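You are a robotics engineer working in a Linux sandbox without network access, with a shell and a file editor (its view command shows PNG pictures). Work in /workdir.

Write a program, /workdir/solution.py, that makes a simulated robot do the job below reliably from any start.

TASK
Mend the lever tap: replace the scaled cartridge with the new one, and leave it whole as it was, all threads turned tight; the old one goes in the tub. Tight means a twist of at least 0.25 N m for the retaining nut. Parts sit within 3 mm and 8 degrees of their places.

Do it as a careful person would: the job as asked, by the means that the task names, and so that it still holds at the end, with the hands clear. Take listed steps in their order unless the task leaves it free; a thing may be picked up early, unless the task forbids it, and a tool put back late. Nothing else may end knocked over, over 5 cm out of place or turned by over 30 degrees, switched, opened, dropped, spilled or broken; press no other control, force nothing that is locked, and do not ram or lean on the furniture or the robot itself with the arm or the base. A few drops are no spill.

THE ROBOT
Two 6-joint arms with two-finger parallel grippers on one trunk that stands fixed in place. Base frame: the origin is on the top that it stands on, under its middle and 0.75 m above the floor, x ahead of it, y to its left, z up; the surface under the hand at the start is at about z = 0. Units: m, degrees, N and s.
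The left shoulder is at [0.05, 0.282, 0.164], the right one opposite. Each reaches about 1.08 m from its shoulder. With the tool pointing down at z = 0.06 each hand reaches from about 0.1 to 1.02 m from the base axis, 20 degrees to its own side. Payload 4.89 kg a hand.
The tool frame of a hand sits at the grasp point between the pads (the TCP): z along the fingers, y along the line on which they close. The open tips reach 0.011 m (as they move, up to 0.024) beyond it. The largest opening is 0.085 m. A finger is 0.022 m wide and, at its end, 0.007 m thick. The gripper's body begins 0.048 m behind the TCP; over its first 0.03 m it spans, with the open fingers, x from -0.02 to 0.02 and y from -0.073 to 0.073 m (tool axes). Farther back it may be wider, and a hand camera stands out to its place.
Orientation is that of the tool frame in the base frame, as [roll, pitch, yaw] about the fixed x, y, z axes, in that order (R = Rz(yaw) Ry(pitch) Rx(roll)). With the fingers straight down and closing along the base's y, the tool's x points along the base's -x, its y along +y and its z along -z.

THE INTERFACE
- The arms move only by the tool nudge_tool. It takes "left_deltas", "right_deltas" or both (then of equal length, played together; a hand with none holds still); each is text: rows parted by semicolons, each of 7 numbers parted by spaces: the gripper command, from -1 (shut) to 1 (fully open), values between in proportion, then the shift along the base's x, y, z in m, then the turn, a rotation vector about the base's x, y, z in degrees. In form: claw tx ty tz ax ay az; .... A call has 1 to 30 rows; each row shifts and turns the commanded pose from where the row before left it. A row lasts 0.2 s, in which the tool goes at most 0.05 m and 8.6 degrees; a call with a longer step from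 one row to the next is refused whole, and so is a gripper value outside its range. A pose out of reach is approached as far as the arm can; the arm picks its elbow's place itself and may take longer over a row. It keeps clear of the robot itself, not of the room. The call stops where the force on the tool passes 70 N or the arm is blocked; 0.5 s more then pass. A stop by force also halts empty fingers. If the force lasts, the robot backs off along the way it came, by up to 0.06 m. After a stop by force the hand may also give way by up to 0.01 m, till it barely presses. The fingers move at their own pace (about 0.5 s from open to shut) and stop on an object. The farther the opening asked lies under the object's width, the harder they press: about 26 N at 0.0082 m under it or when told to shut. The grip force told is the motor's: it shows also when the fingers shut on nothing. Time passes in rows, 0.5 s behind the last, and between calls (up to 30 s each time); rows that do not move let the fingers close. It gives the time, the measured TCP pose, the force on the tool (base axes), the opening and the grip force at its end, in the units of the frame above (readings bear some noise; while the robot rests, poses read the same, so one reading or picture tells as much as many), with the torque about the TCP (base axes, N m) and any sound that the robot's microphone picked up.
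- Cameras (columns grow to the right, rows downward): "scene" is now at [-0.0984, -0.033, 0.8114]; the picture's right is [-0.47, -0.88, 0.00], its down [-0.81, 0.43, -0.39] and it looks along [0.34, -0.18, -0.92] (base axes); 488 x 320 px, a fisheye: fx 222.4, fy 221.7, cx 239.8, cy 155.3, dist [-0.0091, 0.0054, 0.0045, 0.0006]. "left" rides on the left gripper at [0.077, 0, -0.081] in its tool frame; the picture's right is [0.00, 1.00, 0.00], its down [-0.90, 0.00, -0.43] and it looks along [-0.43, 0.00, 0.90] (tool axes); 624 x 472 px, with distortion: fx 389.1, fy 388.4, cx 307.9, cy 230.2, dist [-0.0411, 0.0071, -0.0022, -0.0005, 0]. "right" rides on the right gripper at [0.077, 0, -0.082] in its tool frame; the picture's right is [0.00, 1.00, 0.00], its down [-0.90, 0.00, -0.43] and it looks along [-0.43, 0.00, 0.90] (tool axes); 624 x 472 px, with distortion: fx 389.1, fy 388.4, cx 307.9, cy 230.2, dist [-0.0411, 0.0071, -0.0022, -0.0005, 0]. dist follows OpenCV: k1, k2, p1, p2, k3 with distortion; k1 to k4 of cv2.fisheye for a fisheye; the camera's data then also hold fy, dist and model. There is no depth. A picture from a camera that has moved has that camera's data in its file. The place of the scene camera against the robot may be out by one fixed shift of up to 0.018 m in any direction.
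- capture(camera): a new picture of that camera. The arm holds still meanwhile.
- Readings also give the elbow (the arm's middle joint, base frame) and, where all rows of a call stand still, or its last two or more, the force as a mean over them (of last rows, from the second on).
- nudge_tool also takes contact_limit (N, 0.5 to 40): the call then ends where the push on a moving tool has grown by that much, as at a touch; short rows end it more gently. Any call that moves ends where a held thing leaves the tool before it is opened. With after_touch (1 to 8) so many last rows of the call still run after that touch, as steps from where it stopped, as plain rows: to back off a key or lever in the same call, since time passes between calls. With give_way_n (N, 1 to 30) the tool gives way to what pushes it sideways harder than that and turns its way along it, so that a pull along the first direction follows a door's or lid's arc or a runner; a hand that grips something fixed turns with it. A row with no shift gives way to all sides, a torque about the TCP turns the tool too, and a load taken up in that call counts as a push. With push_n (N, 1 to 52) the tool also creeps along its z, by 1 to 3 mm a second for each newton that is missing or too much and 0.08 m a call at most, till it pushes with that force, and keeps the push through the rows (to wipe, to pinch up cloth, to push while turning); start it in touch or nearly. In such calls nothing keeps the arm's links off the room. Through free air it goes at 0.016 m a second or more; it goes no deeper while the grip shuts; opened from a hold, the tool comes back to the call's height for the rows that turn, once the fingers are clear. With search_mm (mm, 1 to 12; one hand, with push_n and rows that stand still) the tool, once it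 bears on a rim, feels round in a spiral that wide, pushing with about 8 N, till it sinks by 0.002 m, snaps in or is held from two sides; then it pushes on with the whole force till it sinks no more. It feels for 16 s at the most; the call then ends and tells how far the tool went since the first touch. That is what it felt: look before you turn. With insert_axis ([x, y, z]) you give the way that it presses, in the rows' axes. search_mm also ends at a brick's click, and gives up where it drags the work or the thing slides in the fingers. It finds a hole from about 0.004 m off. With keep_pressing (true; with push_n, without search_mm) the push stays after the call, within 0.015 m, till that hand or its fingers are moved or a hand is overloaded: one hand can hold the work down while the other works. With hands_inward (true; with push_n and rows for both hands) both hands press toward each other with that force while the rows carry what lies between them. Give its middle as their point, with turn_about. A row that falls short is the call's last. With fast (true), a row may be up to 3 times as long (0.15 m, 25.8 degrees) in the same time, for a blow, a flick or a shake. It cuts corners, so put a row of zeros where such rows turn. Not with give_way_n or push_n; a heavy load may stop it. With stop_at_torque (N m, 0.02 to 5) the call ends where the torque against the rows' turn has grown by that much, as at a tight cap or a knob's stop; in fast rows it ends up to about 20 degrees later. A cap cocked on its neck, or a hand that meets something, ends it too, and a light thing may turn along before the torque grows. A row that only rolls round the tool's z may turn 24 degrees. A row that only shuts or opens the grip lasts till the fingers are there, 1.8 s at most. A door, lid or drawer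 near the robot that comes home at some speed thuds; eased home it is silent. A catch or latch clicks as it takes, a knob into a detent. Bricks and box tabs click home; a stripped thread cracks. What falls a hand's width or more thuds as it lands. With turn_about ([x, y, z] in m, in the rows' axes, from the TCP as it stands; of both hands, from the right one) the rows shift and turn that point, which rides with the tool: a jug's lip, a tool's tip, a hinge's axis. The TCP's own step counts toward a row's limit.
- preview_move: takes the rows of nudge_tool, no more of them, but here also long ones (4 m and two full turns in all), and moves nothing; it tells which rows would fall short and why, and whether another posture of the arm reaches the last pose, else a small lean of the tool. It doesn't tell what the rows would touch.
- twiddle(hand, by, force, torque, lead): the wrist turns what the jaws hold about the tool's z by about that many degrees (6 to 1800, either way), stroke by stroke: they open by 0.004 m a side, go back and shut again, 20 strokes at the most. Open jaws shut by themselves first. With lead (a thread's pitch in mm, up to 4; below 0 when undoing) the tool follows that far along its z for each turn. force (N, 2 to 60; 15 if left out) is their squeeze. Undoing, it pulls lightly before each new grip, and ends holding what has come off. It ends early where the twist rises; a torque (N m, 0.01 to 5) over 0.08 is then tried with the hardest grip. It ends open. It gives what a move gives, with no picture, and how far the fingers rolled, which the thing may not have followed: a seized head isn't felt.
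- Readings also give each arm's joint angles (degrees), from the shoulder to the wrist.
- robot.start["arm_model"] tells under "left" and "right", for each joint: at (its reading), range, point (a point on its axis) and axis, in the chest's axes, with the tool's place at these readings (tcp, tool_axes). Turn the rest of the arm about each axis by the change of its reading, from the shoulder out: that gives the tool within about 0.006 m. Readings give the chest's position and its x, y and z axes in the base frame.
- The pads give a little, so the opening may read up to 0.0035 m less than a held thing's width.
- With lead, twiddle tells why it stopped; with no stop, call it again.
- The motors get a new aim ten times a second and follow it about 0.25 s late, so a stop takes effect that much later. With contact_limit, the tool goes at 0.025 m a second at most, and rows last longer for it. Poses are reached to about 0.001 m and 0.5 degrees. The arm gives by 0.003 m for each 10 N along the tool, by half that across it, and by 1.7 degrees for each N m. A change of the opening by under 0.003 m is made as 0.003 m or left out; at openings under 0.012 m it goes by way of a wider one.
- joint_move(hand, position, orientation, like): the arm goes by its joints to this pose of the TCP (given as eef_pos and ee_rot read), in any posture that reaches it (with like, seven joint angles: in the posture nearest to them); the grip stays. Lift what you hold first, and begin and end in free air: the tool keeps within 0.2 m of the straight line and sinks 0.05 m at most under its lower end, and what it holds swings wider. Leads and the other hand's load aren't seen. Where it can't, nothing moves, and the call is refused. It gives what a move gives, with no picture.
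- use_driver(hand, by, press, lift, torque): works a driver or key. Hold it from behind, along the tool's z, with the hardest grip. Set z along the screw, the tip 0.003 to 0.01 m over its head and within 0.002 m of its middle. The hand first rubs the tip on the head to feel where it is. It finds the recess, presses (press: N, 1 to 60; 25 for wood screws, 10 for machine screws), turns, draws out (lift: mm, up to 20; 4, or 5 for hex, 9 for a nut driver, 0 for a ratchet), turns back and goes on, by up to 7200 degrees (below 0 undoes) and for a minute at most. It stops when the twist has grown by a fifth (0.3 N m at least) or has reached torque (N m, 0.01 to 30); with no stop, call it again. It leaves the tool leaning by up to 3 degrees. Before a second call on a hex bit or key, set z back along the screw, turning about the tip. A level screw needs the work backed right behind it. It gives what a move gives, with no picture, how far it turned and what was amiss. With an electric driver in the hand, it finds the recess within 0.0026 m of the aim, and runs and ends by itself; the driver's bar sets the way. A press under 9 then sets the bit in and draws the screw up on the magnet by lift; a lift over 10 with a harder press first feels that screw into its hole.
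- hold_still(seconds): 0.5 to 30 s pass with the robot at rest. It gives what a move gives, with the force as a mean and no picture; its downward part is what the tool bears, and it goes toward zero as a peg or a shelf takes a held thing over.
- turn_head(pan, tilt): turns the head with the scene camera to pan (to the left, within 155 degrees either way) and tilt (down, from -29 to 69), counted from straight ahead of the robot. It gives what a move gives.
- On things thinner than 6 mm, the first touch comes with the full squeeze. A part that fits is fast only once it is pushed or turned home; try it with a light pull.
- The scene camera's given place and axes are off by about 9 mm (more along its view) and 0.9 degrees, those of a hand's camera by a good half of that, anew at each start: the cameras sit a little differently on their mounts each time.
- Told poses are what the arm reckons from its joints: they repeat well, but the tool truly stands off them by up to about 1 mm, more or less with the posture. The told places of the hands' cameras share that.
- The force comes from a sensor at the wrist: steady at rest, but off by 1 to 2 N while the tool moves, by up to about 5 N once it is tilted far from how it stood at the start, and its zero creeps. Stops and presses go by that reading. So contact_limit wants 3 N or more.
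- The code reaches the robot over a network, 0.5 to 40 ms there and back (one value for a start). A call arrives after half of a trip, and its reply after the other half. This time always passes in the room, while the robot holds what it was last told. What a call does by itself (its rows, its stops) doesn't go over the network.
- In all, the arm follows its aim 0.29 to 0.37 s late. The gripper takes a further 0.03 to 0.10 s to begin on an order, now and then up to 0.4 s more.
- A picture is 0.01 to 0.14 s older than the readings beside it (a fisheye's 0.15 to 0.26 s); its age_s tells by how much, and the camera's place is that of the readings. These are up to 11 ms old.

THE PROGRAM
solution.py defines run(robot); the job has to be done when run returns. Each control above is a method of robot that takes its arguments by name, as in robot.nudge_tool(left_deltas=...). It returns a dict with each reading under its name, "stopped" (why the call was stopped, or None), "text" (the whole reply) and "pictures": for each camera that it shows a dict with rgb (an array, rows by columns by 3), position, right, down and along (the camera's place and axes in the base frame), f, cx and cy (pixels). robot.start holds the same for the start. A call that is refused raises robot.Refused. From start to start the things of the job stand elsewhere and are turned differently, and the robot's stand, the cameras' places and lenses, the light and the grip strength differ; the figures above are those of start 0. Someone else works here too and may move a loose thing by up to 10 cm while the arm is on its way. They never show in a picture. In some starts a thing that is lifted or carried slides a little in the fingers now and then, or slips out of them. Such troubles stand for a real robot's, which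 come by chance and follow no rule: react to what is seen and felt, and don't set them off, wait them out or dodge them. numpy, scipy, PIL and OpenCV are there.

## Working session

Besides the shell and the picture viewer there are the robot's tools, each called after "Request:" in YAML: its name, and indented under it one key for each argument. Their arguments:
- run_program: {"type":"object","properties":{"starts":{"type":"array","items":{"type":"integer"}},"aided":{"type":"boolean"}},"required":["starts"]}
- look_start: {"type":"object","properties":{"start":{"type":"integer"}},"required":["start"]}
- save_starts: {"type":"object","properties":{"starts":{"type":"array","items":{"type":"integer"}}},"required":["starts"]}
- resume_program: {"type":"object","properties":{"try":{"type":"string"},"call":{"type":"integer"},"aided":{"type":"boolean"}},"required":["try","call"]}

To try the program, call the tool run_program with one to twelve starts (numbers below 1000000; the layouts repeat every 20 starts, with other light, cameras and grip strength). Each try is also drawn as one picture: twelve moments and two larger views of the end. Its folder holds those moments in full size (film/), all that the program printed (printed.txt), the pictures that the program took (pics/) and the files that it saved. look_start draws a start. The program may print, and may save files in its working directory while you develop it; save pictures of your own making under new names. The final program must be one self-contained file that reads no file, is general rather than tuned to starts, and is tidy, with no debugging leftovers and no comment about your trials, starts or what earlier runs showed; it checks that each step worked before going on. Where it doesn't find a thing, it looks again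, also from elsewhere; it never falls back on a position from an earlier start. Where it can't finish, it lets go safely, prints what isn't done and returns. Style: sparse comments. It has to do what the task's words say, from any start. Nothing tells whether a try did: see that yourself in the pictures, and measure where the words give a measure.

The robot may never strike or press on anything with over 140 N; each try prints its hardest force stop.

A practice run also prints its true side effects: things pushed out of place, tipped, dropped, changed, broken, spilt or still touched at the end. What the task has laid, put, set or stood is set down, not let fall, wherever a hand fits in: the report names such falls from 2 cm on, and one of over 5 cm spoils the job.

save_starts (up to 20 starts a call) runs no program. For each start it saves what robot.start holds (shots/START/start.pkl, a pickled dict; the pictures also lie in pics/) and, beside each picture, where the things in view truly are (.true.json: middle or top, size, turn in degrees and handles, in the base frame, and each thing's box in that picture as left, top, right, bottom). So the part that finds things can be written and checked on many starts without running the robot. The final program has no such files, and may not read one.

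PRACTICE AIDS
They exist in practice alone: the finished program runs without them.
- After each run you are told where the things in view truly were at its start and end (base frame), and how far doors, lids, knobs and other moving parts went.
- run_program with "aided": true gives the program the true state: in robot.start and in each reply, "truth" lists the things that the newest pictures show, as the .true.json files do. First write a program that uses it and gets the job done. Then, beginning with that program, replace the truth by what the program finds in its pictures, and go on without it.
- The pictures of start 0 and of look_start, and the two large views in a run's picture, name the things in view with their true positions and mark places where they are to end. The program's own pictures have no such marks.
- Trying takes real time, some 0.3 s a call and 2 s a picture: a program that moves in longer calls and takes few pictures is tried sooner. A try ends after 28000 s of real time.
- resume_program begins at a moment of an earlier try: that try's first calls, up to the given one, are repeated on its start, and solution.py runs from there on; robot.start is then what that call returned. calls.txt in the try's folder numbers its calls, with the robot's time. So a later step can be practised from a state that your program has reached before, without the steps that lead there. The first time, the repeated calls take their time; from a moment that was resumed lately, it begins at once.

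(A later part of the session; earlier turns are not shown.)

Request:
run_program:
  starts: [178,179,180,181,182,183,184,185,186,187,188,189]
  aided: true

```text
start 178: the program ran to its end; ended at 1287 s after 858 calls; force stops 0; side effects: mix old was dropped, not set down; picture: runs/023_start178/film.png
truly, at the start (base frame, m): new cartridge middle [0.215, 0.134, 0.041], turned 143.0 degrees; shroud middle [0.26, 0.02, 0.094], turned -90.0 degrees; tap lever middle [0.229, 0.02, 0.124], turned -90.0 degrees; scrap tray top [0.22, -0.145, 0.009], turned -90.0 degrees; blue cold water paddle middle [0.45, 0.348, 0.2], turned to -0.0 degrees (shut 0.0, open 20.0); red hot water paddle middle [0.454, 0.451, 0.2], turned to -0.0 degrees (shut 0.0, open 20.0); bottle seat middle [0.613, 0.396, 0.353], turned -92.0 degrees; water dispenser middle [0.59, 0.397, 0.193], turned -92.0 degrees; leaflet middle [0.543, -0.233, 0.133], turned -92.0 degrees; drip tray grille middle [0.482, 0.401, 0.028], turned -92.0 degrees; drip tray middle [0.482, 0.401, 0.019], turned -92.0 degrees; grey and yellow cloth middle [0.573, 0.123, 0.011], its own corners [[0.491, 0.19, 0.003], [0.442, 0.195, 0.003], [0.55, 0.228, 0.003], [0.482, 0.155, 0.008]], 32% lying open; lever tap middle [0.236, 0.02, 0.048], turned -90.0 degrees; lever tap kit board middle [0.285, 0.02, 0.003], turned -90.0 degrees
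truly, at the end (base frame, m): new cartridge middle [0.215, 0.134, 0.041], turned 143.0 degrees; thrust ring middle [0.363, 0.095, 0.008], turned 90.0 degrees; retaining nut middle [0.364, 0.17, 0.017], turned 130.0 degrees; shroud middle [0.373, -0.104, 0.02], turned -90.0 degrees; tap lever middle [0.346, -0.195, 0.02], turned -90.0 degrees; scaled cartridge middle [0.065, -0.005, 0.019], turned 168.0 degrees; scrap tray top [0.22, -0.148, 0.009], turned -90.0 degrees; lever tap middle [0.235, 0.02, 0.048], turned -90.0 degrees; lever tap kit board middle [0.285, 0.02, 0.003], turned -90.0 degrees; tub middle [0.22, -0.148, 0.02], turned -90.0 degrees; blue cold water paddle middle [0.45, 0.348, 0.2], turned to -0.0 degrees (shut 0.0, open 20.0); leaflet middle [0.543, -0.233, 0.133], turned -92.0 degrees; grey and yellow cloth middle [0.573, 0.123, 0.011], its own corners [[0.491, 0.19, 0.003], [0.442, 0.195, 0.003], [0.55, 0.228, 0.003], [0.482, 0.155, 0.008]], 32% lying open
truly, parts that move: blue cold water paddle turns from 0 (shut) to 20 (open) degrees: -0 at the start, -0 to -0 on the way, -0 at the end; red hot water paddle turns from 0 (shut) to 20 (open) degrees: -0 at the start, -0 to -0 on the way, -0 at the end
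Trying again: practice drop
Trying again: practice drop
Trying again: practice drop
Trying again: the scaled cartridge is not to be found or not to be reached
Trying again: the scaled cartridge is not to be found or not to be reached
Trying again: the scaled cartridge is not to be found or not to be reached
Trying again: the scaled cartridge is not to be found or not to be reached
Stopped: the scaled cartridge is not to be found or not to be reached. Not done: put the scaled cartridge in the tub, fit the new cartridge, fit the thrust ring, fit the retaining nut, fit the shroud, fit the lever.

start 179: the program ran to its end; ended at 848 s after 581 calls; force stops 0; side effects: none; picture: runs/023_start179/film.png
truly, at the start (base frame, m): new cartridge middle [0.189, 0.14, 0.041], turned -17.0 degrees; shroud middle [0.21, 0.02, 0.094], turned -90.0 degrees; tap lever middle [0.179, 0.02, 0.124], turned -90.0 degrees; scrap tray top [0.17, -0.145, 0.009], turned -90.0 degrees; bottle seat middle [0.563, 0.396, 0.353], turned -92.0 degrees; water dispenser middle [0.54, 0.397, 0.193], turned -92.0 degrees; blue cold water paddle middle [0.4, 0.348, 0.2], turned to -0.0 degrees (shut 0.0, open 20.0); red hot water paddle middle [0.404, 0.451, 0.2], turned to -0.0 degrees (shut 0.0, open 20.0); leaflet middle [0.523, -0.237, 0.133], turned -87.0 degrees; drip tray grille middle [0.432, 0.401, 0.028], turned -92.0 degrees; drip tray middle [0.432, 0.401, 0.019], turned -92.0 degrees; grey and yellow cloth middle [0.523, 0.123, 0.011], its own corners [[0.441, 0.19, 0.003], [0.392, 0.195, 0.003], [0.5, 0.228, 0.003], [0.432, 0.155, 0.008]], 32% lying open
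truly, at the end (base frame, m): shroud middle [0.21, 0.019, 0.094], turned -90.0 degrees; tap lever middle [0.18, 0.015, 0.124], turned -82.0 degrees; scaled cartridge middle [0.176, -0.123, 0.045], turned -41.0 degrees; scrap tray top [0.17, -0.145, 0.009], turned -90.0 degrees; lever tap middle [0.186, 0.016, 0.048], turned -82.0 degrees; lever tap kit board middle [0.235, 0.02, 0.003], turned -90.0 degrees; tub middle [0.17, -0.145, 0.02], turned -90.0 degrees; blue cold water paddle middle [0.4, 0.348, 0.2], turned to -0.0 degrees (shut 0.0, open 20.0); grey and yellow cloth middle [0.523, 0.123, 0.011], its own corners [[0.441, 0.19, 0.003], [0.392, 0.195, 0.003], [0.5, 0.228, 0.003], [0.432, 0.155, 0.008]], 32% lying open
truly, parts that move: blue cold water paddle turns from 0 (shut) to 20 (open) degrees: -0 at the start, -0 to -0 on the way, -0 at the end; red hot water paddle turns from 0 (shut) to 20 (open) degrees: -0 at the start, -0 to -0 on the way, -0 at the end; left window handle turns from 0 (shut) to 90 (open) degrees: 0 at the start, 0 to 0 on the way, 0 at the end; left window turns from 0 (shut) to 35 (open) degrees: 0 at the start, 0 to 0 on the way, 0 at the end; right window handle turns from 0 (shut) to 90 (open) degrees: 0 at the start, 0 to 0 on the way, 0 at the end
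Trying again: practice drop
Trying again: practice drop
Trying again: practice drop
Trying again: practice drop
Trying again: practice drop
Trying again: practice drop
The tap is mended and the scaled cartridge is in the tub.

start 180: the program ran to its end; ended at 139 s after 105 calls; force stops 0; side effects: none; picture: runs/023_start180/film.png
truly, at the start (base frame, m): new cartridge middle [0.212, 0.178, 0.041], turned -21.0 degrees; shroud middle [0.26, 0.02, 0.094], turned -90.0 degrees; tap lever middle [0.229, 0.02, 0.124], turned -90.0 degrees; scrap tray top [0.22, -0.145, 0.009], turned -90.0 degrees; dry dropping middle [0.503, 0.297, 0.386], turned -90.0 degrees; bottle seat middle [0.613, 0.396, 0.353], turned -92.0 degrees; blue cold water paddle middle [0.45, 0.348, 0.2], turned to -0.0 degrees (shut 0.0, open 20.0); water dispenser middle [0.59, 0.397, 0.193], turned -92.0 degrees; red hot water paddle middle [0.454, 0.451, 0.2], turned to -0.0 degrees (shut 0.0, open 20.0); leaflet middle [0.567, -0.266, 0.133], turned -102.0 degrees; drip tray grille middle [0.482, 0.401, 0.028], turned -92.0 degrees; drip tray middle [0.482, 0.401, 0.019], turned -92.0 degrees; grey and yellow cloth middle [0.573, 0.123, 0.011], its own corners [[0.491, 0.19, 0.003], [0.442, 0.195, 0.003], [0.55, 0.228, 0.003], [0.482, 0.155, 0.008]], 32% lying open
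truly, at the end (base frame, m): new cartridge middle [0.212, 0.178, 0.041], turned -21.0 degrees; shroud middle [0.26, 0.02, 0.094], turned -90.0 degrees; tap lever middle [0.151, -0.073, 0.021], turned -173.0 degrees; scaled cartridge middle [0.258, 0.02, 0.089], turned -90.0 degrees; scrap tray top [0.221, -0.152, 0.009], turned -87.0 degrees
truly, parts that move: blue cold water paddle turns from 0 (shut) to 20 (open) degrees: -0 at the start, -0 to -0 on the way, -0 at the end; red hot water paddle turns from 0 (shut) to 20 (open) degrees: -0 at the start, -0 to -0 on the way, -0 at the end
Trying again: practice drop
Trying again: the arm does not reach there
While letting go: the arm does not reach there
While letting go: the arm does not reach there
While letting go: the arm does not reach there
Trying again: there is no room for the arm
While letting go: the arm does not reach there
While letting go: the arm does not reach there
While letting go: the arm does not reach there
Trying again: there is no room for the arm
While letting go: the arm does not reach there
While letting go: the arm does not reach there
While letting go: the arm does not reach there
Trying again: there is no room for the arm
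While letting go: the arm does not reach there
While letting go: the arm does not reach there
While letting go: the arm does not reach there
Stopped: there is no room for the arm. Not done: take off the lever, take off the shroud, take off the retaining nut, take off the thrust ring, put the scaled cartridge in the tub, fit the new cartridge, fit the thrust ring, fit the retaining nut, fit the shroud, fit the lever.
While letting go: the arm does not reach there
While letting go: the arm does not reach there
While letting go: the arm does not reach there

start 181: the program ran to its end; ended at 849 s after 556 calls; force stops 0; side effects: none; picture: runs/023_start181/film.png
truly, at the start (base frame, m): new cartridge middle [0.2, 0.165, 0.041], turned -102.0 degrees; shroud middle [0.26, 0.02, 0.094], turned -90.0 degrees; tap lever middle [0.229, 0.02, 0.124], turned -90.0 degrees; scrap tray top [0.22, -0.145, 0.009], turned -90.0 degrees; blue cold water paddle middle [0.45, 0.348, 0.2], turned to -0.0 degrees (shut 0.0, open 20.0); bottle seat middle [0.613, 0.396, 0.353], turned -92.0 degrees; red hot water paddle middle [0.454, 0.451, 0.2], turned to -0.0 degrees (shut 0.0, open 20.0); water dispenser middle [0.59, 0.397, 0.193], turned -92.0 degrees; leaflet middle [0.573, -0.282, 0.133], turned -84.0 degrees; drip tray grille middle [0.482, 0.401, 0.028], turned -92.0 degrees; drip tray middle [0.482, 0.401, 0.019], turned -92.0 degrees; grey and yellow cloth middle [0.573, 0.123, 0.011], its own corners [[0.491, 0.19, 0.003], [0.442, 0.195, 0.003], [0.55, 0.228, 0.003], [0.482, 0.155, 0.008]], 32% lying open; lever tap middle [0.236, 0.02, 0.048], turned -90.0 degrees; lever tap kit board middle [0.285, 0.02, 0.003], turned -90.0 degrees
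truly, at the end (base frame, m): new cartridge middle [0.2, 0.165, 0.041], turned -102.0 degrees; shroud middle [0.26, 0.02, 0.094], turned -90.0 degrees; tap lever middle [0.045, -0.069, 0.015], turned -65.0 degrees; scaled cartridge middle [0.258, 0.02, 0.089], turned -90.0 degrees; scrap tray top [0.22, -0.145, 0.009], turned -90.0 degrees; lever tap middle [0.235, 0.02, 0.048], turned -90.0 degrees; lever tap kit board middle [0.285, 0.02, 0.003], turned -90.0 degrees; tub middle [0.22, -0.145, 0.02], turned -90.0 degrees; blue cold water paddle middle [0.45, 0.348, 0.2], turned to -0.0 degrees (shut 0.0, open 20.0); grey and yellow cloth middle [0.573, 0.123, 0.011], its own corners [[0.491, 0.19, 0.003], [0.442, 0.195, 0.003], [0.55, 0.228, 0.003], [0.482, 0.155, 0.008]], 32% lying open
truly, parts that move: blue cold water paddle turns from 0 (shut) to 20 (open) degrees: -0 at the start, -0 to -0 on the way, -0 at the end; red hot water paddle turns from 0 (shut) to 20 (open) degrees: -0 at the start, -0 to -0 on the way, -0 at the end
Trying again: practice drop
Trying again: the lever is not to be found or not to be reached
Trying again: the lever is not to be found or not to be reached
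Trying again: the lever is not to be found or not to be reached
Trying again: the lever is not to be found or not to be reached
Stopped: the lever is not to be found or not to be reached. Not done: take off the lever, take off the shroud, take off the retaining nut, take off the thrust ring, put the scaled cartridge in the tub, fit the new cartridge, fit the thrust ring, fit the retaining nut, fit the shroud, fit the lever.

start 182: the program ran to its end; ended at 859 s after 596 calls; force stops 0; side effects: none; picture: runs/023_start182/film.png
truly, at the start (base frame, m): new cartridge middle [0.216, 0.147, 0.041], turned 96.0 degrees; shroud middle [0.26, 0.02, 0.094], turned -90.0 degrees; tap lever middle [0.229, 0.02, 0.124], turned -90.0 degrees; scrap tray top [0.22, -0.145, 0.009], turned -90.0 degrees; dry dropping middle [0.502, 0.297, 0.386], turned -90.0 degrees; bottle seat middle [0.613, 0.396, 0.353], turned -92.0 degrees; blue cold water paddle middle [0.45, 0.348, 0.2], turned to -0.0 degrees (shut 0.0, open 20.0); leaflet middle [0.552, -0.224, 0.133], turned -90.0 degrees; water dispenser middle [0.59, 0.397, 0.193], turned -92.0 degrees; red hot water paddle middle [0.454, 0.451, 0.2], turned to -0.0 degrees (shut 0.0, open 20.0); drip tray grille middle [0.482, 0.402, 0.028], turned -92.0 degrees; drip tray middle [0.482, 0.402, 0.019], turned -92.0 degrees; grey and yellow cloth middle [0.573, 0.123, 0.011], its own corners [[0.491, 0.19, 0.003], [0.442, 0.195, 0.003], [0.55, 0.228, 0.003], [0.482, 0.155, 0.008]], 32% lying open
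truly, at the end (base frame, m): shroud middle [0.26, 0.02, 0.094], turned -101.0 degrees; tap lever middle [0.23, 0.02, 0.124], turned -90.0 degrees; scaled cartridge middle [0.222, -0.124, 0.045], turned -89.0 degrees; scrap tray top [0.216, -0.146, 0.009], turned -89.0 degrees; lever tap middle [0.236, 0.02, 0.048], turned -90.0 degrees; lever tap kit board middle [0.285, 0.02, 0.003], turned -90.0 degrees; dry dropping middle [0.502, 0.297, 0.386], turned -90.0 degrees; tub middle [0.216, -0.146, 0.02], turned -89.0 degrees; blue cold water paddle middle [0.45, 0.348, 0.2], turned to -0.0 degrees (shut 0.0, open 20.0); leaflet middle [0.552, -0.224, 0.133], turned -90.0 degrees; grey and yellow cloth middle [0.573, 0.123, 0.011], its own corners [[0.491, 0.19, 0.003], [0.442, 0.195, 0.003], [0.55, 0.228, 0.003], [0.482, 0.155, 0.008]], 32% lying open
truly, parts that move: blue cold water paddle turns from 0 (shut) to 20 (open) degrees: -0 at the start, -0 to -0 on the way, -0 at the end; red hot water paddle turns from 0 (shut) to 20 (open) degrees: -0 at the start, -0 to -0 on the way, -0 at the end
Trying again: practice drop
Trying again: the fingers met something on the way to the lever
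Trying again: practice drop
Trying again: practice drop
Trying again: practice drop
Trying again: practice drop
Trying again: practice drop
The tap is mended and the scaled cartridge is in the tub.

start 183: the program ran to its end; ended at 762 s after 535 calls; force stops 0; side effects: none; picture: runs/023_start183/film.png
truly, at the start (base frame, m): new cartridge middle [0.144, 0.155, 0.041], turned 145.0 degrees; shroud middle [0.21, 0.02, 0.094], turned -90.0 degrees; tap lever middle [0.179, 0.02, 0.124], turned -90.0 degrees; scrap tray top [0.17, -0.145, 0.009], turned -90.0 degrees; dry dropping middle [0.452, 0.297, 0.386], turned -90.0 degrees; bottle seat middle [0.563, 0.396, 0.353], turned -92.0 degrees; blue cold water paddle middle [0.4, 0.348, 0.2], turned to -0.0 degrees (shut 0.0, open 20.0); water dispenser middle [0.54, 0.397, 0.193], turned -92.0 degrees; leaflet middle [0.51, -0.24, 0.133], turned -90.0 degrees; red hot water paddle middle [0.404, 0.451, 0.2], turned to -0.0 degrees (shut 0.0, open 20.0); grey and yellow cloth middle [0.523, 0.123, 0.011], its own corners [[0.441, 0.19, 0.003], [0.392, 0.195, 0.003], [0.5, 0.228, 0.003], [0.432, 0.155, 0.008]], 32% lying open; drip tray grille middle [0.432, 0.402, 0.028], turned -92.0 degrees; drip tray middle [0.432, 0.402, 0.019], turned -92.0 degrees
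truly, at the end (base frame, m): shroud middle [0.21, 0.02, 0.094], turned -98.0 degrees; tap lever middle [0.18, 0.021, 0.124], turned -90.0 degrees; scaled cartridge middle [0.176, -0.125, 0.045], turned -91.0 degrees; scrap tray top [0.17, -0.145, 0.009], turned -90.0 degrees; lever tap middle [0.186, 0.021, 0.048], turned -90.0 degrees; lever tap kit board middle [0.235, 0.02, 0.003], turned -90.0 degrees; dry dropping middle [0.452, 0.297, 0.386], turned -90.0 degrees; tub middle [0.17, -0.145, 0.02], turned -90.0 degrees; blue cold water paddle middle [0.4, 0.348, 0.2], turned to -0.0 degrees (shut 0.0, open 20.0); grey and yellow cloth middle [0.523, 0.123, 0.011], its own corners [[0.441, 0.19, 0.003], [0.392, 0.195, 0.003], [0.5, 0.228, 0.003], [0.432, 0.155, 0.008]], 32% lying open; leaflet middle [0.51, -0.24, 0.133], turned -90.0 degrees
truly, parts that move: blue cold water paddle turns from 0 (shut) to 20 (open) degrees: -0 at the start, -0 to -0 on the way, -0 at the end; red hot water paddle turns from 0 (shut) to 20 (open) degrees: -0 at the start, -0 to -0 on the way, -0 at the end
Trying again: practice drop
Trying again: practice drop
Trying again: practice drop
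Trying again: the shroud has slid in the fingers
Trying again: practice drop
The tap is mended and the scaled cartridge is in the tub.

start 184: the program ran to its end; ended at 769 s after 542 calls; force stops 0; side effects: none; picture: runs/023_start184/film.png
truly, at the start (base frame, m): new cartridge middle [0.177, 0.197, 0.041], turned -1.0 degrees; shroud middle [0.26, 0.02, 0.094], turned -90.0 degrees; tap lever middle [0.229, 0.02, 0.124], turned -90.0 degrees; scrap tray top [0.22, -0.145, 0.009], turned -90.0 degrees; blue cold water paddle middle [0.45, 0.348, 0.2], turned to -0.0 degrees (shut 0.0, open 20.0); bottle seat middle [0.613, 0.396, 0.353], turned -92.0 degrees; red hot water paddle middle [0.454, 0.451, 0.2], turned to -0.0 degrees (shut 0.0, open 20.0); leaflet middle [0.573, -0.222, 0.133], turned -95.0 degrees; water dispenser middle [0.59, 0.397, 0.193], turned -92.0 degrees; drip tray grille middle [0.482, 0.402, 0.028], turned -92.0 degrees; drip tray middle [0.482, 0.402, 0.019], turned -92.0 degrees; grey and yellow cloth middle [0.573, 0.123, 0.011], its own corners [[0.491, 0.19, 0.003], [0.442, 0.195, 0.003], [0.55, 0.228, 0.003], [0.482, 0.155, 0.008]], 32% lying open; lever tap middle [0.235, 0.02, 0.048], turned -90.0 degrees
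truly, at the end (base frame, m): shroud middle [0.26, 0.02, 0.094], turned -90.0 degrees; tap lever middle [0.229, 0.021, 0.124], turned -91.0 degrees; scaled cartridge middle [0.229, -0.125, 0.045], turned 11.0 degrees; scrap tray top [0.22, -0.145, 0.009], turned -90.0 degrees; lever tap middle [0.235, 0.02, 0.048], turned -90.0 degrees; lever tap kit board middle [0.285, 0.02, 0.003], turned -90.0 degrees; tub middle [0.22, -0.145, 0.02], turned -90.0 degrees; blue cold water paddle middle [0.45, 0.348, 0.2], turned to -0.0 degrees (shut 0.0, open 20.0); grey and yellow cloth middle [0.573, 0.123, 0.011], its own corners [[0.491, 0.19, 0.003], [0.442, 0.195, 0.003], [0.55, 0.228, 0.003], [0.482, 0.155, 0.008]], 32% lying open; leaflet middle [0.573, -0.222, 0.133], turned -95.0 degrees
truly, parts that move: blue cold water paddle turns from 0 (shut) to 20 (open) degrees: -0 at the start, -0 to -0 on the way, -0 at the end; red hot water paddle turns from 0 (shut) to 20 (open) degrees: -0 at the start, -0 to -0 on the way, -0 at the end
Trying again: practice drop
Trying again: practice drop
Trying again: practice drop
Trying again: practice drop
The tap is mended and the scaled cartridge is in the tub.

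start 185: the program ran to its end; ended at 670 s after 450 calls; force stops 0; side effects: none; picture: runs/023_start185/film.png
truly, at the start (base frame, m): new cartridge middle [0.17, 0.249, 0.041], turned -173.0 degrees; shroud middle [0.26, 0.12, 0.094], turned -90.0 degrees; tap lever middle [0.23, 0.12, 0.124], turned -90.0 degrees; scrap tray top [0.22, -0.045, 0.009], turned -90.0 degrees; blue cold water paddle middle [0.45, 0.448, 0.2], turned to -0.0 degrees (shut 0.0, open 20.0); red hot water paddle middle [0.454, 0.551, 0.2], turned to -0.0 degrees (shut 0.0, open 20.0); bottle seat middle [0.613, 0.496, 0.353], turned -92.0 degrees; water dispenser middle [0.59, 0.497, 0.193], turned -92.0 degrees; drip tray grille middle [0.482, 0.501, 0.028], turned -92.0 degrees; drip tray middle [0.482, 0.501, 0.019], turned -92.0 degrees; leaflet middle [0.559, -0.087, 0.133], turned -100.0 degrees; lever tap middle [0.236, 0.12, 0.048], turned -90.0 degrees; lever tap kit board middle [0.285, 0.12, 0.003], turned -90.0 degrees; tub middle [0.22, -0.045, 0.02], turned -90.0 degrees; grey and yellow cloth middle [0.573, 0.223, 0.011], its own corners [[0.491, 0.29, 0.003], [0.442, 0.295, 0.003], [0.55, 0.328, 0.003], [0.482, 0.255, 0.008]], 32% lying open
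truly, at the end (base frame, m): shroud middle [0.26, 0.12, 0.094], turned -90.0 degrees; tap lever middle [0.229, 0.12, 0.124], turned -90.0 degrees; scaled cartridge middle [0.226, -0.023, 0.045], turned -86.0 degrees; scrap tray top [0.22, -0.045, 0.009], turned -90.0 degrees; lever tap middle [0.235, 0.12, 0.048], turned -90.0 degrees; lever tap kit board middle [0.285, 0.12, 0.003], turned -90.0 degrees; tub middle [0.22, -0.045, 0.02], turned -90.0 degrees; blue cold water paddle middle [0.45, 0.448, 0.2], turned to -0.0 degrees (shut 0.0, open 20.0); leaflet middle [0.559, -0.087, 0.133], turned -100.0 degrees; grey and yellow cloth middle [0.573, 0.223, 0.011], its own corners [[0.491, 0.29, 0.003], [0.442, 0.295, 0.003], [0.55, 0.328, 0.003], [0.482, 0.255, 0.008]], 32% lying open
truly, parts that move: blue cold water paddle turns from 0 (shut) to 20 (open) degrees: -0 at the start, -0 to -0 on the way, -0 at the end; red hot water paddle turns from 0 (shut) to 20 (open) degrees: -0 at the start, -0 to -0 on the way, -0 at the end
Trying again: practice drop
Trying again: practice drop
Trying again: practice drop
Trying again: practice drop
The tap is mended and the scaled cartridge is in the tub.

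start 186: the program ran to its end; ended at 822 s after 520 calls; force stops 0; side effects: none; picture: runs/023_start186/film.png
truly, at the start (base frame, m): new cartridge middle [0.136, 0.17, 0.041], turned 123.0 degrees; shroud middle [0.21, 0.02, 0.094], turned -90.0 degrees; tap lever middle [0.179, 0.02, 0.124], turned -90.0 degrees; scrap tray top [0.17, -0.145, 0.009], turned -90.0 degrees; blue cold water paddle middle [0.4, 0.348, 0.2], turned to -0.0 degrees (shut 0.0, open 20.0); bottle seat middle [0.563, 0.396, 0.353], turned -92.0 degrees; water dispenser middle [0.54, 0.397, 0.193], turned -92.0 degrees; red hot water paddle middle [0.404, 0.451, 0.2], turned to -0.0 degrees (shut 0.0, open 20.0); leaflet middle [0.527, -0.238, 0.133], turned -88.0 degrees; grey and yellow cloth middle [0.523, 0.123, 0.011], its own corners [[0.441, 0.19, 0.003], [0.392, 0.195, 0.003], [0.5, 0.228, 0.003], [0.432, 0.155, 0.008]], 32% lying open; drip tray grille middle [0.432, 0.401, 0.028], turned -92.0 degrees; drip tray middle [0.432, 0.401, 0.019], turned -92.0 degrees; lever tap middle [0.186, 0.02, 0.048], turned -90.0 degrees; lever tap kit board middle [0.235, 0.02, 0.003], turned -90.0 degrees
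truly, at the end (base frame, m): shroud middle [0.21, 0.02, 0.094], turned -90.0 degrees; tap lever middle [0.18, 0.02, 0.124], turned -90.0 degrees; scaled cartridge middle [0.178, -0.128, 0.045], turned -89.0 degrees; scrap tray top [0.173, -0.151, 0.009], turned -89.0 degrees; lever tap middle [0.186, 0.02, 0.048], turned -90.0 degrees; lever tap kit board middle [0.235, 0.02, 0.003], turned -90.0 degrees; tub middle [0.173, -0.151, 0.02], turned -89.0 degrees; blue cold water paddle middle [0.4, 0.348, 0.2], turned to -0.0 degrees (shut 0.0, open 20.0); grey and yellow cloth middle [0.523, 0.123, 0.011], its own corners [[0.441, 0.19, 0.003], [0.392, 0.195, 0.003], [0.5, 0.228, 0.003], [0.432, 0.155, 0.008]], 32% lying open
truly, parts that move: blue cold water paddle turns from 0 (shut) to 20 (open) degrees: -0 at the start, -0 to -0 on the way, -0 at the end; red hot water paddle turns from 0 (shut) to 20 (open) degrees: -0 at the start, -0 to -0 on the way, -0 at the end
Trying again: practice drop
Trying again: practice drop
Trying again: practice drop
Trying again: practice drop
The tap is mended and the scaled cartridge is in the tub.

start 187: the program ran to its end; ended at 678 s after 458 calls; force stops 0; side effects: none; picture: runs/023_start187/film.png
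truly, at the start (base frame, m): new cartridge middle [0.134, 0.159, 0.041], turned 82.0 degrees; shroud middle [0.21, 0.02, 0.094], turned -90.0 degrees; tap lever middle [0.179, 0.02, 0.124], turned -90.0 degrees; scrap tray top [0.17, -0.145, 0.009], turned -90.0 degrees; dry dropping middle [0.452, 0.297, 0.386], turned -90.0 degrees; bottle seat middle [0.563, 0.396, 0.353], turned -92.0 degrees; blue cold water paddle middle [0.4, 0.348, 0.2], turned to -0.0 degrees (shut 0.0, open 20.0); leaflet middle [0.553, -0.184, 0.133], turned -94.0 degrees; water dispenser middle [0.54, 0.397, 0.193], turned -92.0 degrees; red hot water paddle middle [0.404, 0.451, 0.2], turned to -0.0 degrees (shut 0.0, open 20.0); grey and yellow cloth middle [0.523, 0.123, 0.011], its own corners [[0.441, 0.19, 0.003], [0.392, 0.195, 0.003], [0.5, 0.228, 0.003], [0.432, 0.155, 0.008]], 32% lying open; drip tray grille middle [0.432, 0.402, 0.028], turned -92.0 degrees; drip tray middle [0.432, 0.402, 0.019], turned -92.0 degrees; dispenser cord middle [0.63, -0.277, -0.073]
truly, at the end (base frame, m): shroud middle [0.21, 0.02, 0.094], turned -89.0 degrees; tap lever middle [0.179, 0.02, 0.124], turned -91.0 degrees; scaled cartridge middle [0.178, -0.123, 0.045], turned -90.0 degrees; scrap tray top [0.17, -0.145, 0.009], turned -90.0 degrees; lever tap middle [0.185, 0.02, 0.048], turned -90.0 degrees; lever tap kit board middle [0.235, 0.02, 0.003], turned -90.0 degrees; dry dropping middle [0.452, 0.297, 0.386], turned -90.0 degrees; tub middle [0.17, -0.145, 0.02], turned -90.0 degrees; blue cold water paddle middle [0.4, 0.348, 0.2], turned to -0.0 degrees (shut 0.0, open 20.0); grey and yellow cloth middle [0.523, 0.123, 0.011], its own corners [[0.441, 0.19, 0.003], [0.392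, 0.195, 0.003], [0.5, 0.228, 0.003], [0.432, 0.155, 0.008]], 32% lying open; leaflet middle [0.553, -0.184, 0.133], turned -94.0 degrees
truly, parts that move: blue cold water paddle turns from 0 (shut) to 20 (open) degrees: -0 at the start, -0 to -0 on the way, -0 at the end; red hot water paddle turns from 0 (shut) to 20 (open) degrees: -0 at the start, -0 to -0 on the way, -0 at the end
Trying again: practice drop
Trying again: practice drop
Trying again: practice drop
The tap is mended and the scaled cartridge is in the tub.

start 188: the program ran to its end; ended at 841 s after 601 calls; force stops 0; side effects: none; picture: runs/023_start188/film.png
truly, at the start (base frame, m): new cartridge middle [0.262, 0.184, 0.041], turned -46.0 degrees; shroud middle [0.26, 0.02, 0.094], turned -90.0 degrees; tap lever middle [0.229, 0.02, 0.124], turned -90.0 degrees; scrap tray top [0.22, -0.145, 0.009], turned -90.0 degrees; blue cold water paddle middle [0.45, 0.348, 0.2], turned to -0.0 degrees (shut 0.0, open 20.0); leaflet middle [0.573, -0.258, 0.133], turned -85.0 degrees; red hot water paddle middle [0.454, 0.451, 0.2], turned to -0.0 degrees (shut 0.0, open 20.0); water dispenser middle [0.59, 0.397, 0.193], turned -92.0 degrees; grey and yellow cloth middle [0.573, 0.123, 0.011], its own corners [[0.491, 0.19, 0.003], [0.442, 0.195, 0.003], [0.55, 0.228, 0.003], [0.482, 0.155, 0.008]], 32% lying open; drip tray grille middle [0.482, 0.401, 0.028], turned -92.0 degrees; drip tray middle [0.482, 0.401, 0.019], turned -92.0 degrees; lever tap middle [0.236, 0.02, 0.048], turned -90.0 degrees; lever tap kit board middle [0.285, 0.02, 0.003], turned -90.0 degrees
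truly, at the end (base frame, m): shroud middle [0.261, 0.02, 0.094], turned -92.0 degrees; tap lever middle [0.23, 0.02, 0.124], turned -89.0 degrees; scaled cartridge middle [0.225, -0.123, 0.045], turned -90.0 degrees; scrap tray top [0.22, -0.145, 0.009], turned -90.0 degrees; lever tap middle [0.236, 0.021, 0.048], turned -90.0 degrees; lever tap kit board middle [0.285, 0.02, 0.003], turned -90.0 degrees; tub middle [0.22, -0.145, 0.02], turned -90.0 degrees; blue cold water paddle middle [0.45, 0.348, 0.2], turned to -0.0 degrees (shut 0.0, open 20.0); grey and yellow cloth middle [0.573, 0.123, 0.011], its own corners [[0.491, 0.19, 0.003], [0.442, 0.195, 0.003], [0.55, 0.228, 0.003], [0.482, 0.155, 0.008]], 32% lying open
truly, parts that move: blue cold water paddle turns from 0 (shut) to 20 (open) degrees: -0 at the start, -0 to -0 on the way, -0 at the end; red hot water paddle turns from 0 (shut) to 20 (open) degrees: -0 at the start, -0 to -0 on the way, -0 at the end
Trying again: stopped in row 4 (right hand): the held thing left the tool; the commanded pose is now the measured one
Trying again: practice drop
Trying again: stopped in row 5 (right hand): the held thing left the tool; the commanded pose is now the measured one
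Trying again: practice drop
Trying again: stopped in row 7 (right hand): the held thing left the tool; the commanded pose is now the measured one
Trying again: practice drop
Trying again: practice drop
The tap is mended and the scaled cartridge is in the tub.

start 189: the program ran to its end; ended at 807 s after 555 calls; force stops 0; side effects: none; picture: runs/023_start189/film.png
truly, at the start (base frame, m): new cartridge middle [0.278, 0.13, 0.041], turned 142.0 degrees; shroud middle [0.26, 0.02, 0.094], turned -90.0 degrees; tap lever middle [0.229, 0.02, 0.124], turned -90.0 degrees; scrap tray top [0.22, -0.145, 0.009], turned -90.0 degrees; dry dropping middle [0.502, 0.297, 0.386], turned -90.0 degrees; bottle seat middle [0.613, 0.396, 0.353], turned -92.0 degrees; blue cold water paddle middle [0.45, 0.348, 0.2], turned to -0.0 degrees (shut 0.0, open 20.0); water dispenser middle [0.59, 0.397, 0.193], turned -92.0 degrees; leaflet middle [0.547, -0.234, 0.133], turned -96.0 degrees; red hot water paddle middle [0.454, 0.451, 0.2], turned to -0.0 degrees (shut 0.0, open 20.0); grey and yellow cloth middle [0.573, 0.123, 0.011], its own corners [[0.491, 0.19, 0.003], [0.442, 0.195, 0.003], [0.55, 0.228, 0.003], [0.482, 0.155, 0.008]], 32% lying open; drip tray grille middle [0.482, 0.402, 0.028], turned -92.0 degrees; drip tray middle [0.482, 0.402, 0.019], turned -92.0 degrees
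truly, at the end (base frame, m): shroud middle [0.26, 0.021, 0.094], turned -90.0 degrees; tap lever middle [0.229, 0.021, 0.124], turned -91.0 degrees; scaled cartridge middle [0.226, -0.124, 0.045], turned -84.0 degrees; scrap tray top [0.22, -0.145, 0.009], turned -90.0 degrees; lever tap middle [0.235, 0.021, 0.048], turned -90.0 degrees; lever tap kit board middle [0.285, 0.02, 0.003], turned -90.0 degrees; dry dropping middle [0.502, 0.297, 0.386], turned -90.0 degrees; tub middle [0.22, -0.145, 0.02], turned -90.0 degrees; blue cold water paddle middle [0.45, 0.348, 0.2], turned to -0.0 degrees (shut 0.0, open 20.0); leaflet middle [0.547, -0.234, 0.133], turned -96.0 degrees; grey and yellow cloth middle [0.573, 0.123, 0.011], its own corners [[0.491, 0.19, 0.003], [0.442, 0.195, 0.003], [0.55, 0.228, 0.003], [0.482, 0.155, 0.008]], 32% lying open
truly, parts that move: blue cold water paddle turns from 0 (shut) to 20 (open) degrees: -0 at the start, -0 to -0 on the way, -0 at the end; red hot water paddle turns from 0 (shut) to 20 (open) degrees: -0 at the start, -0 to -0 on the way, -0 at the end; left window handle turns from 0 (shut) to 90 (open) degrees: 0 at the start, 0 to 0 on the way, 0 at the end
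Trying again: practice drop
Trying again: practice drop
Trying again: stopped in row 3 (right hand): the held thing left the tool; the commanded pose is now the measured one
Trying again: practice drop
Trying again: the shroud does not go on
The tap is mended and the scaled cartridge is in the tub.
```

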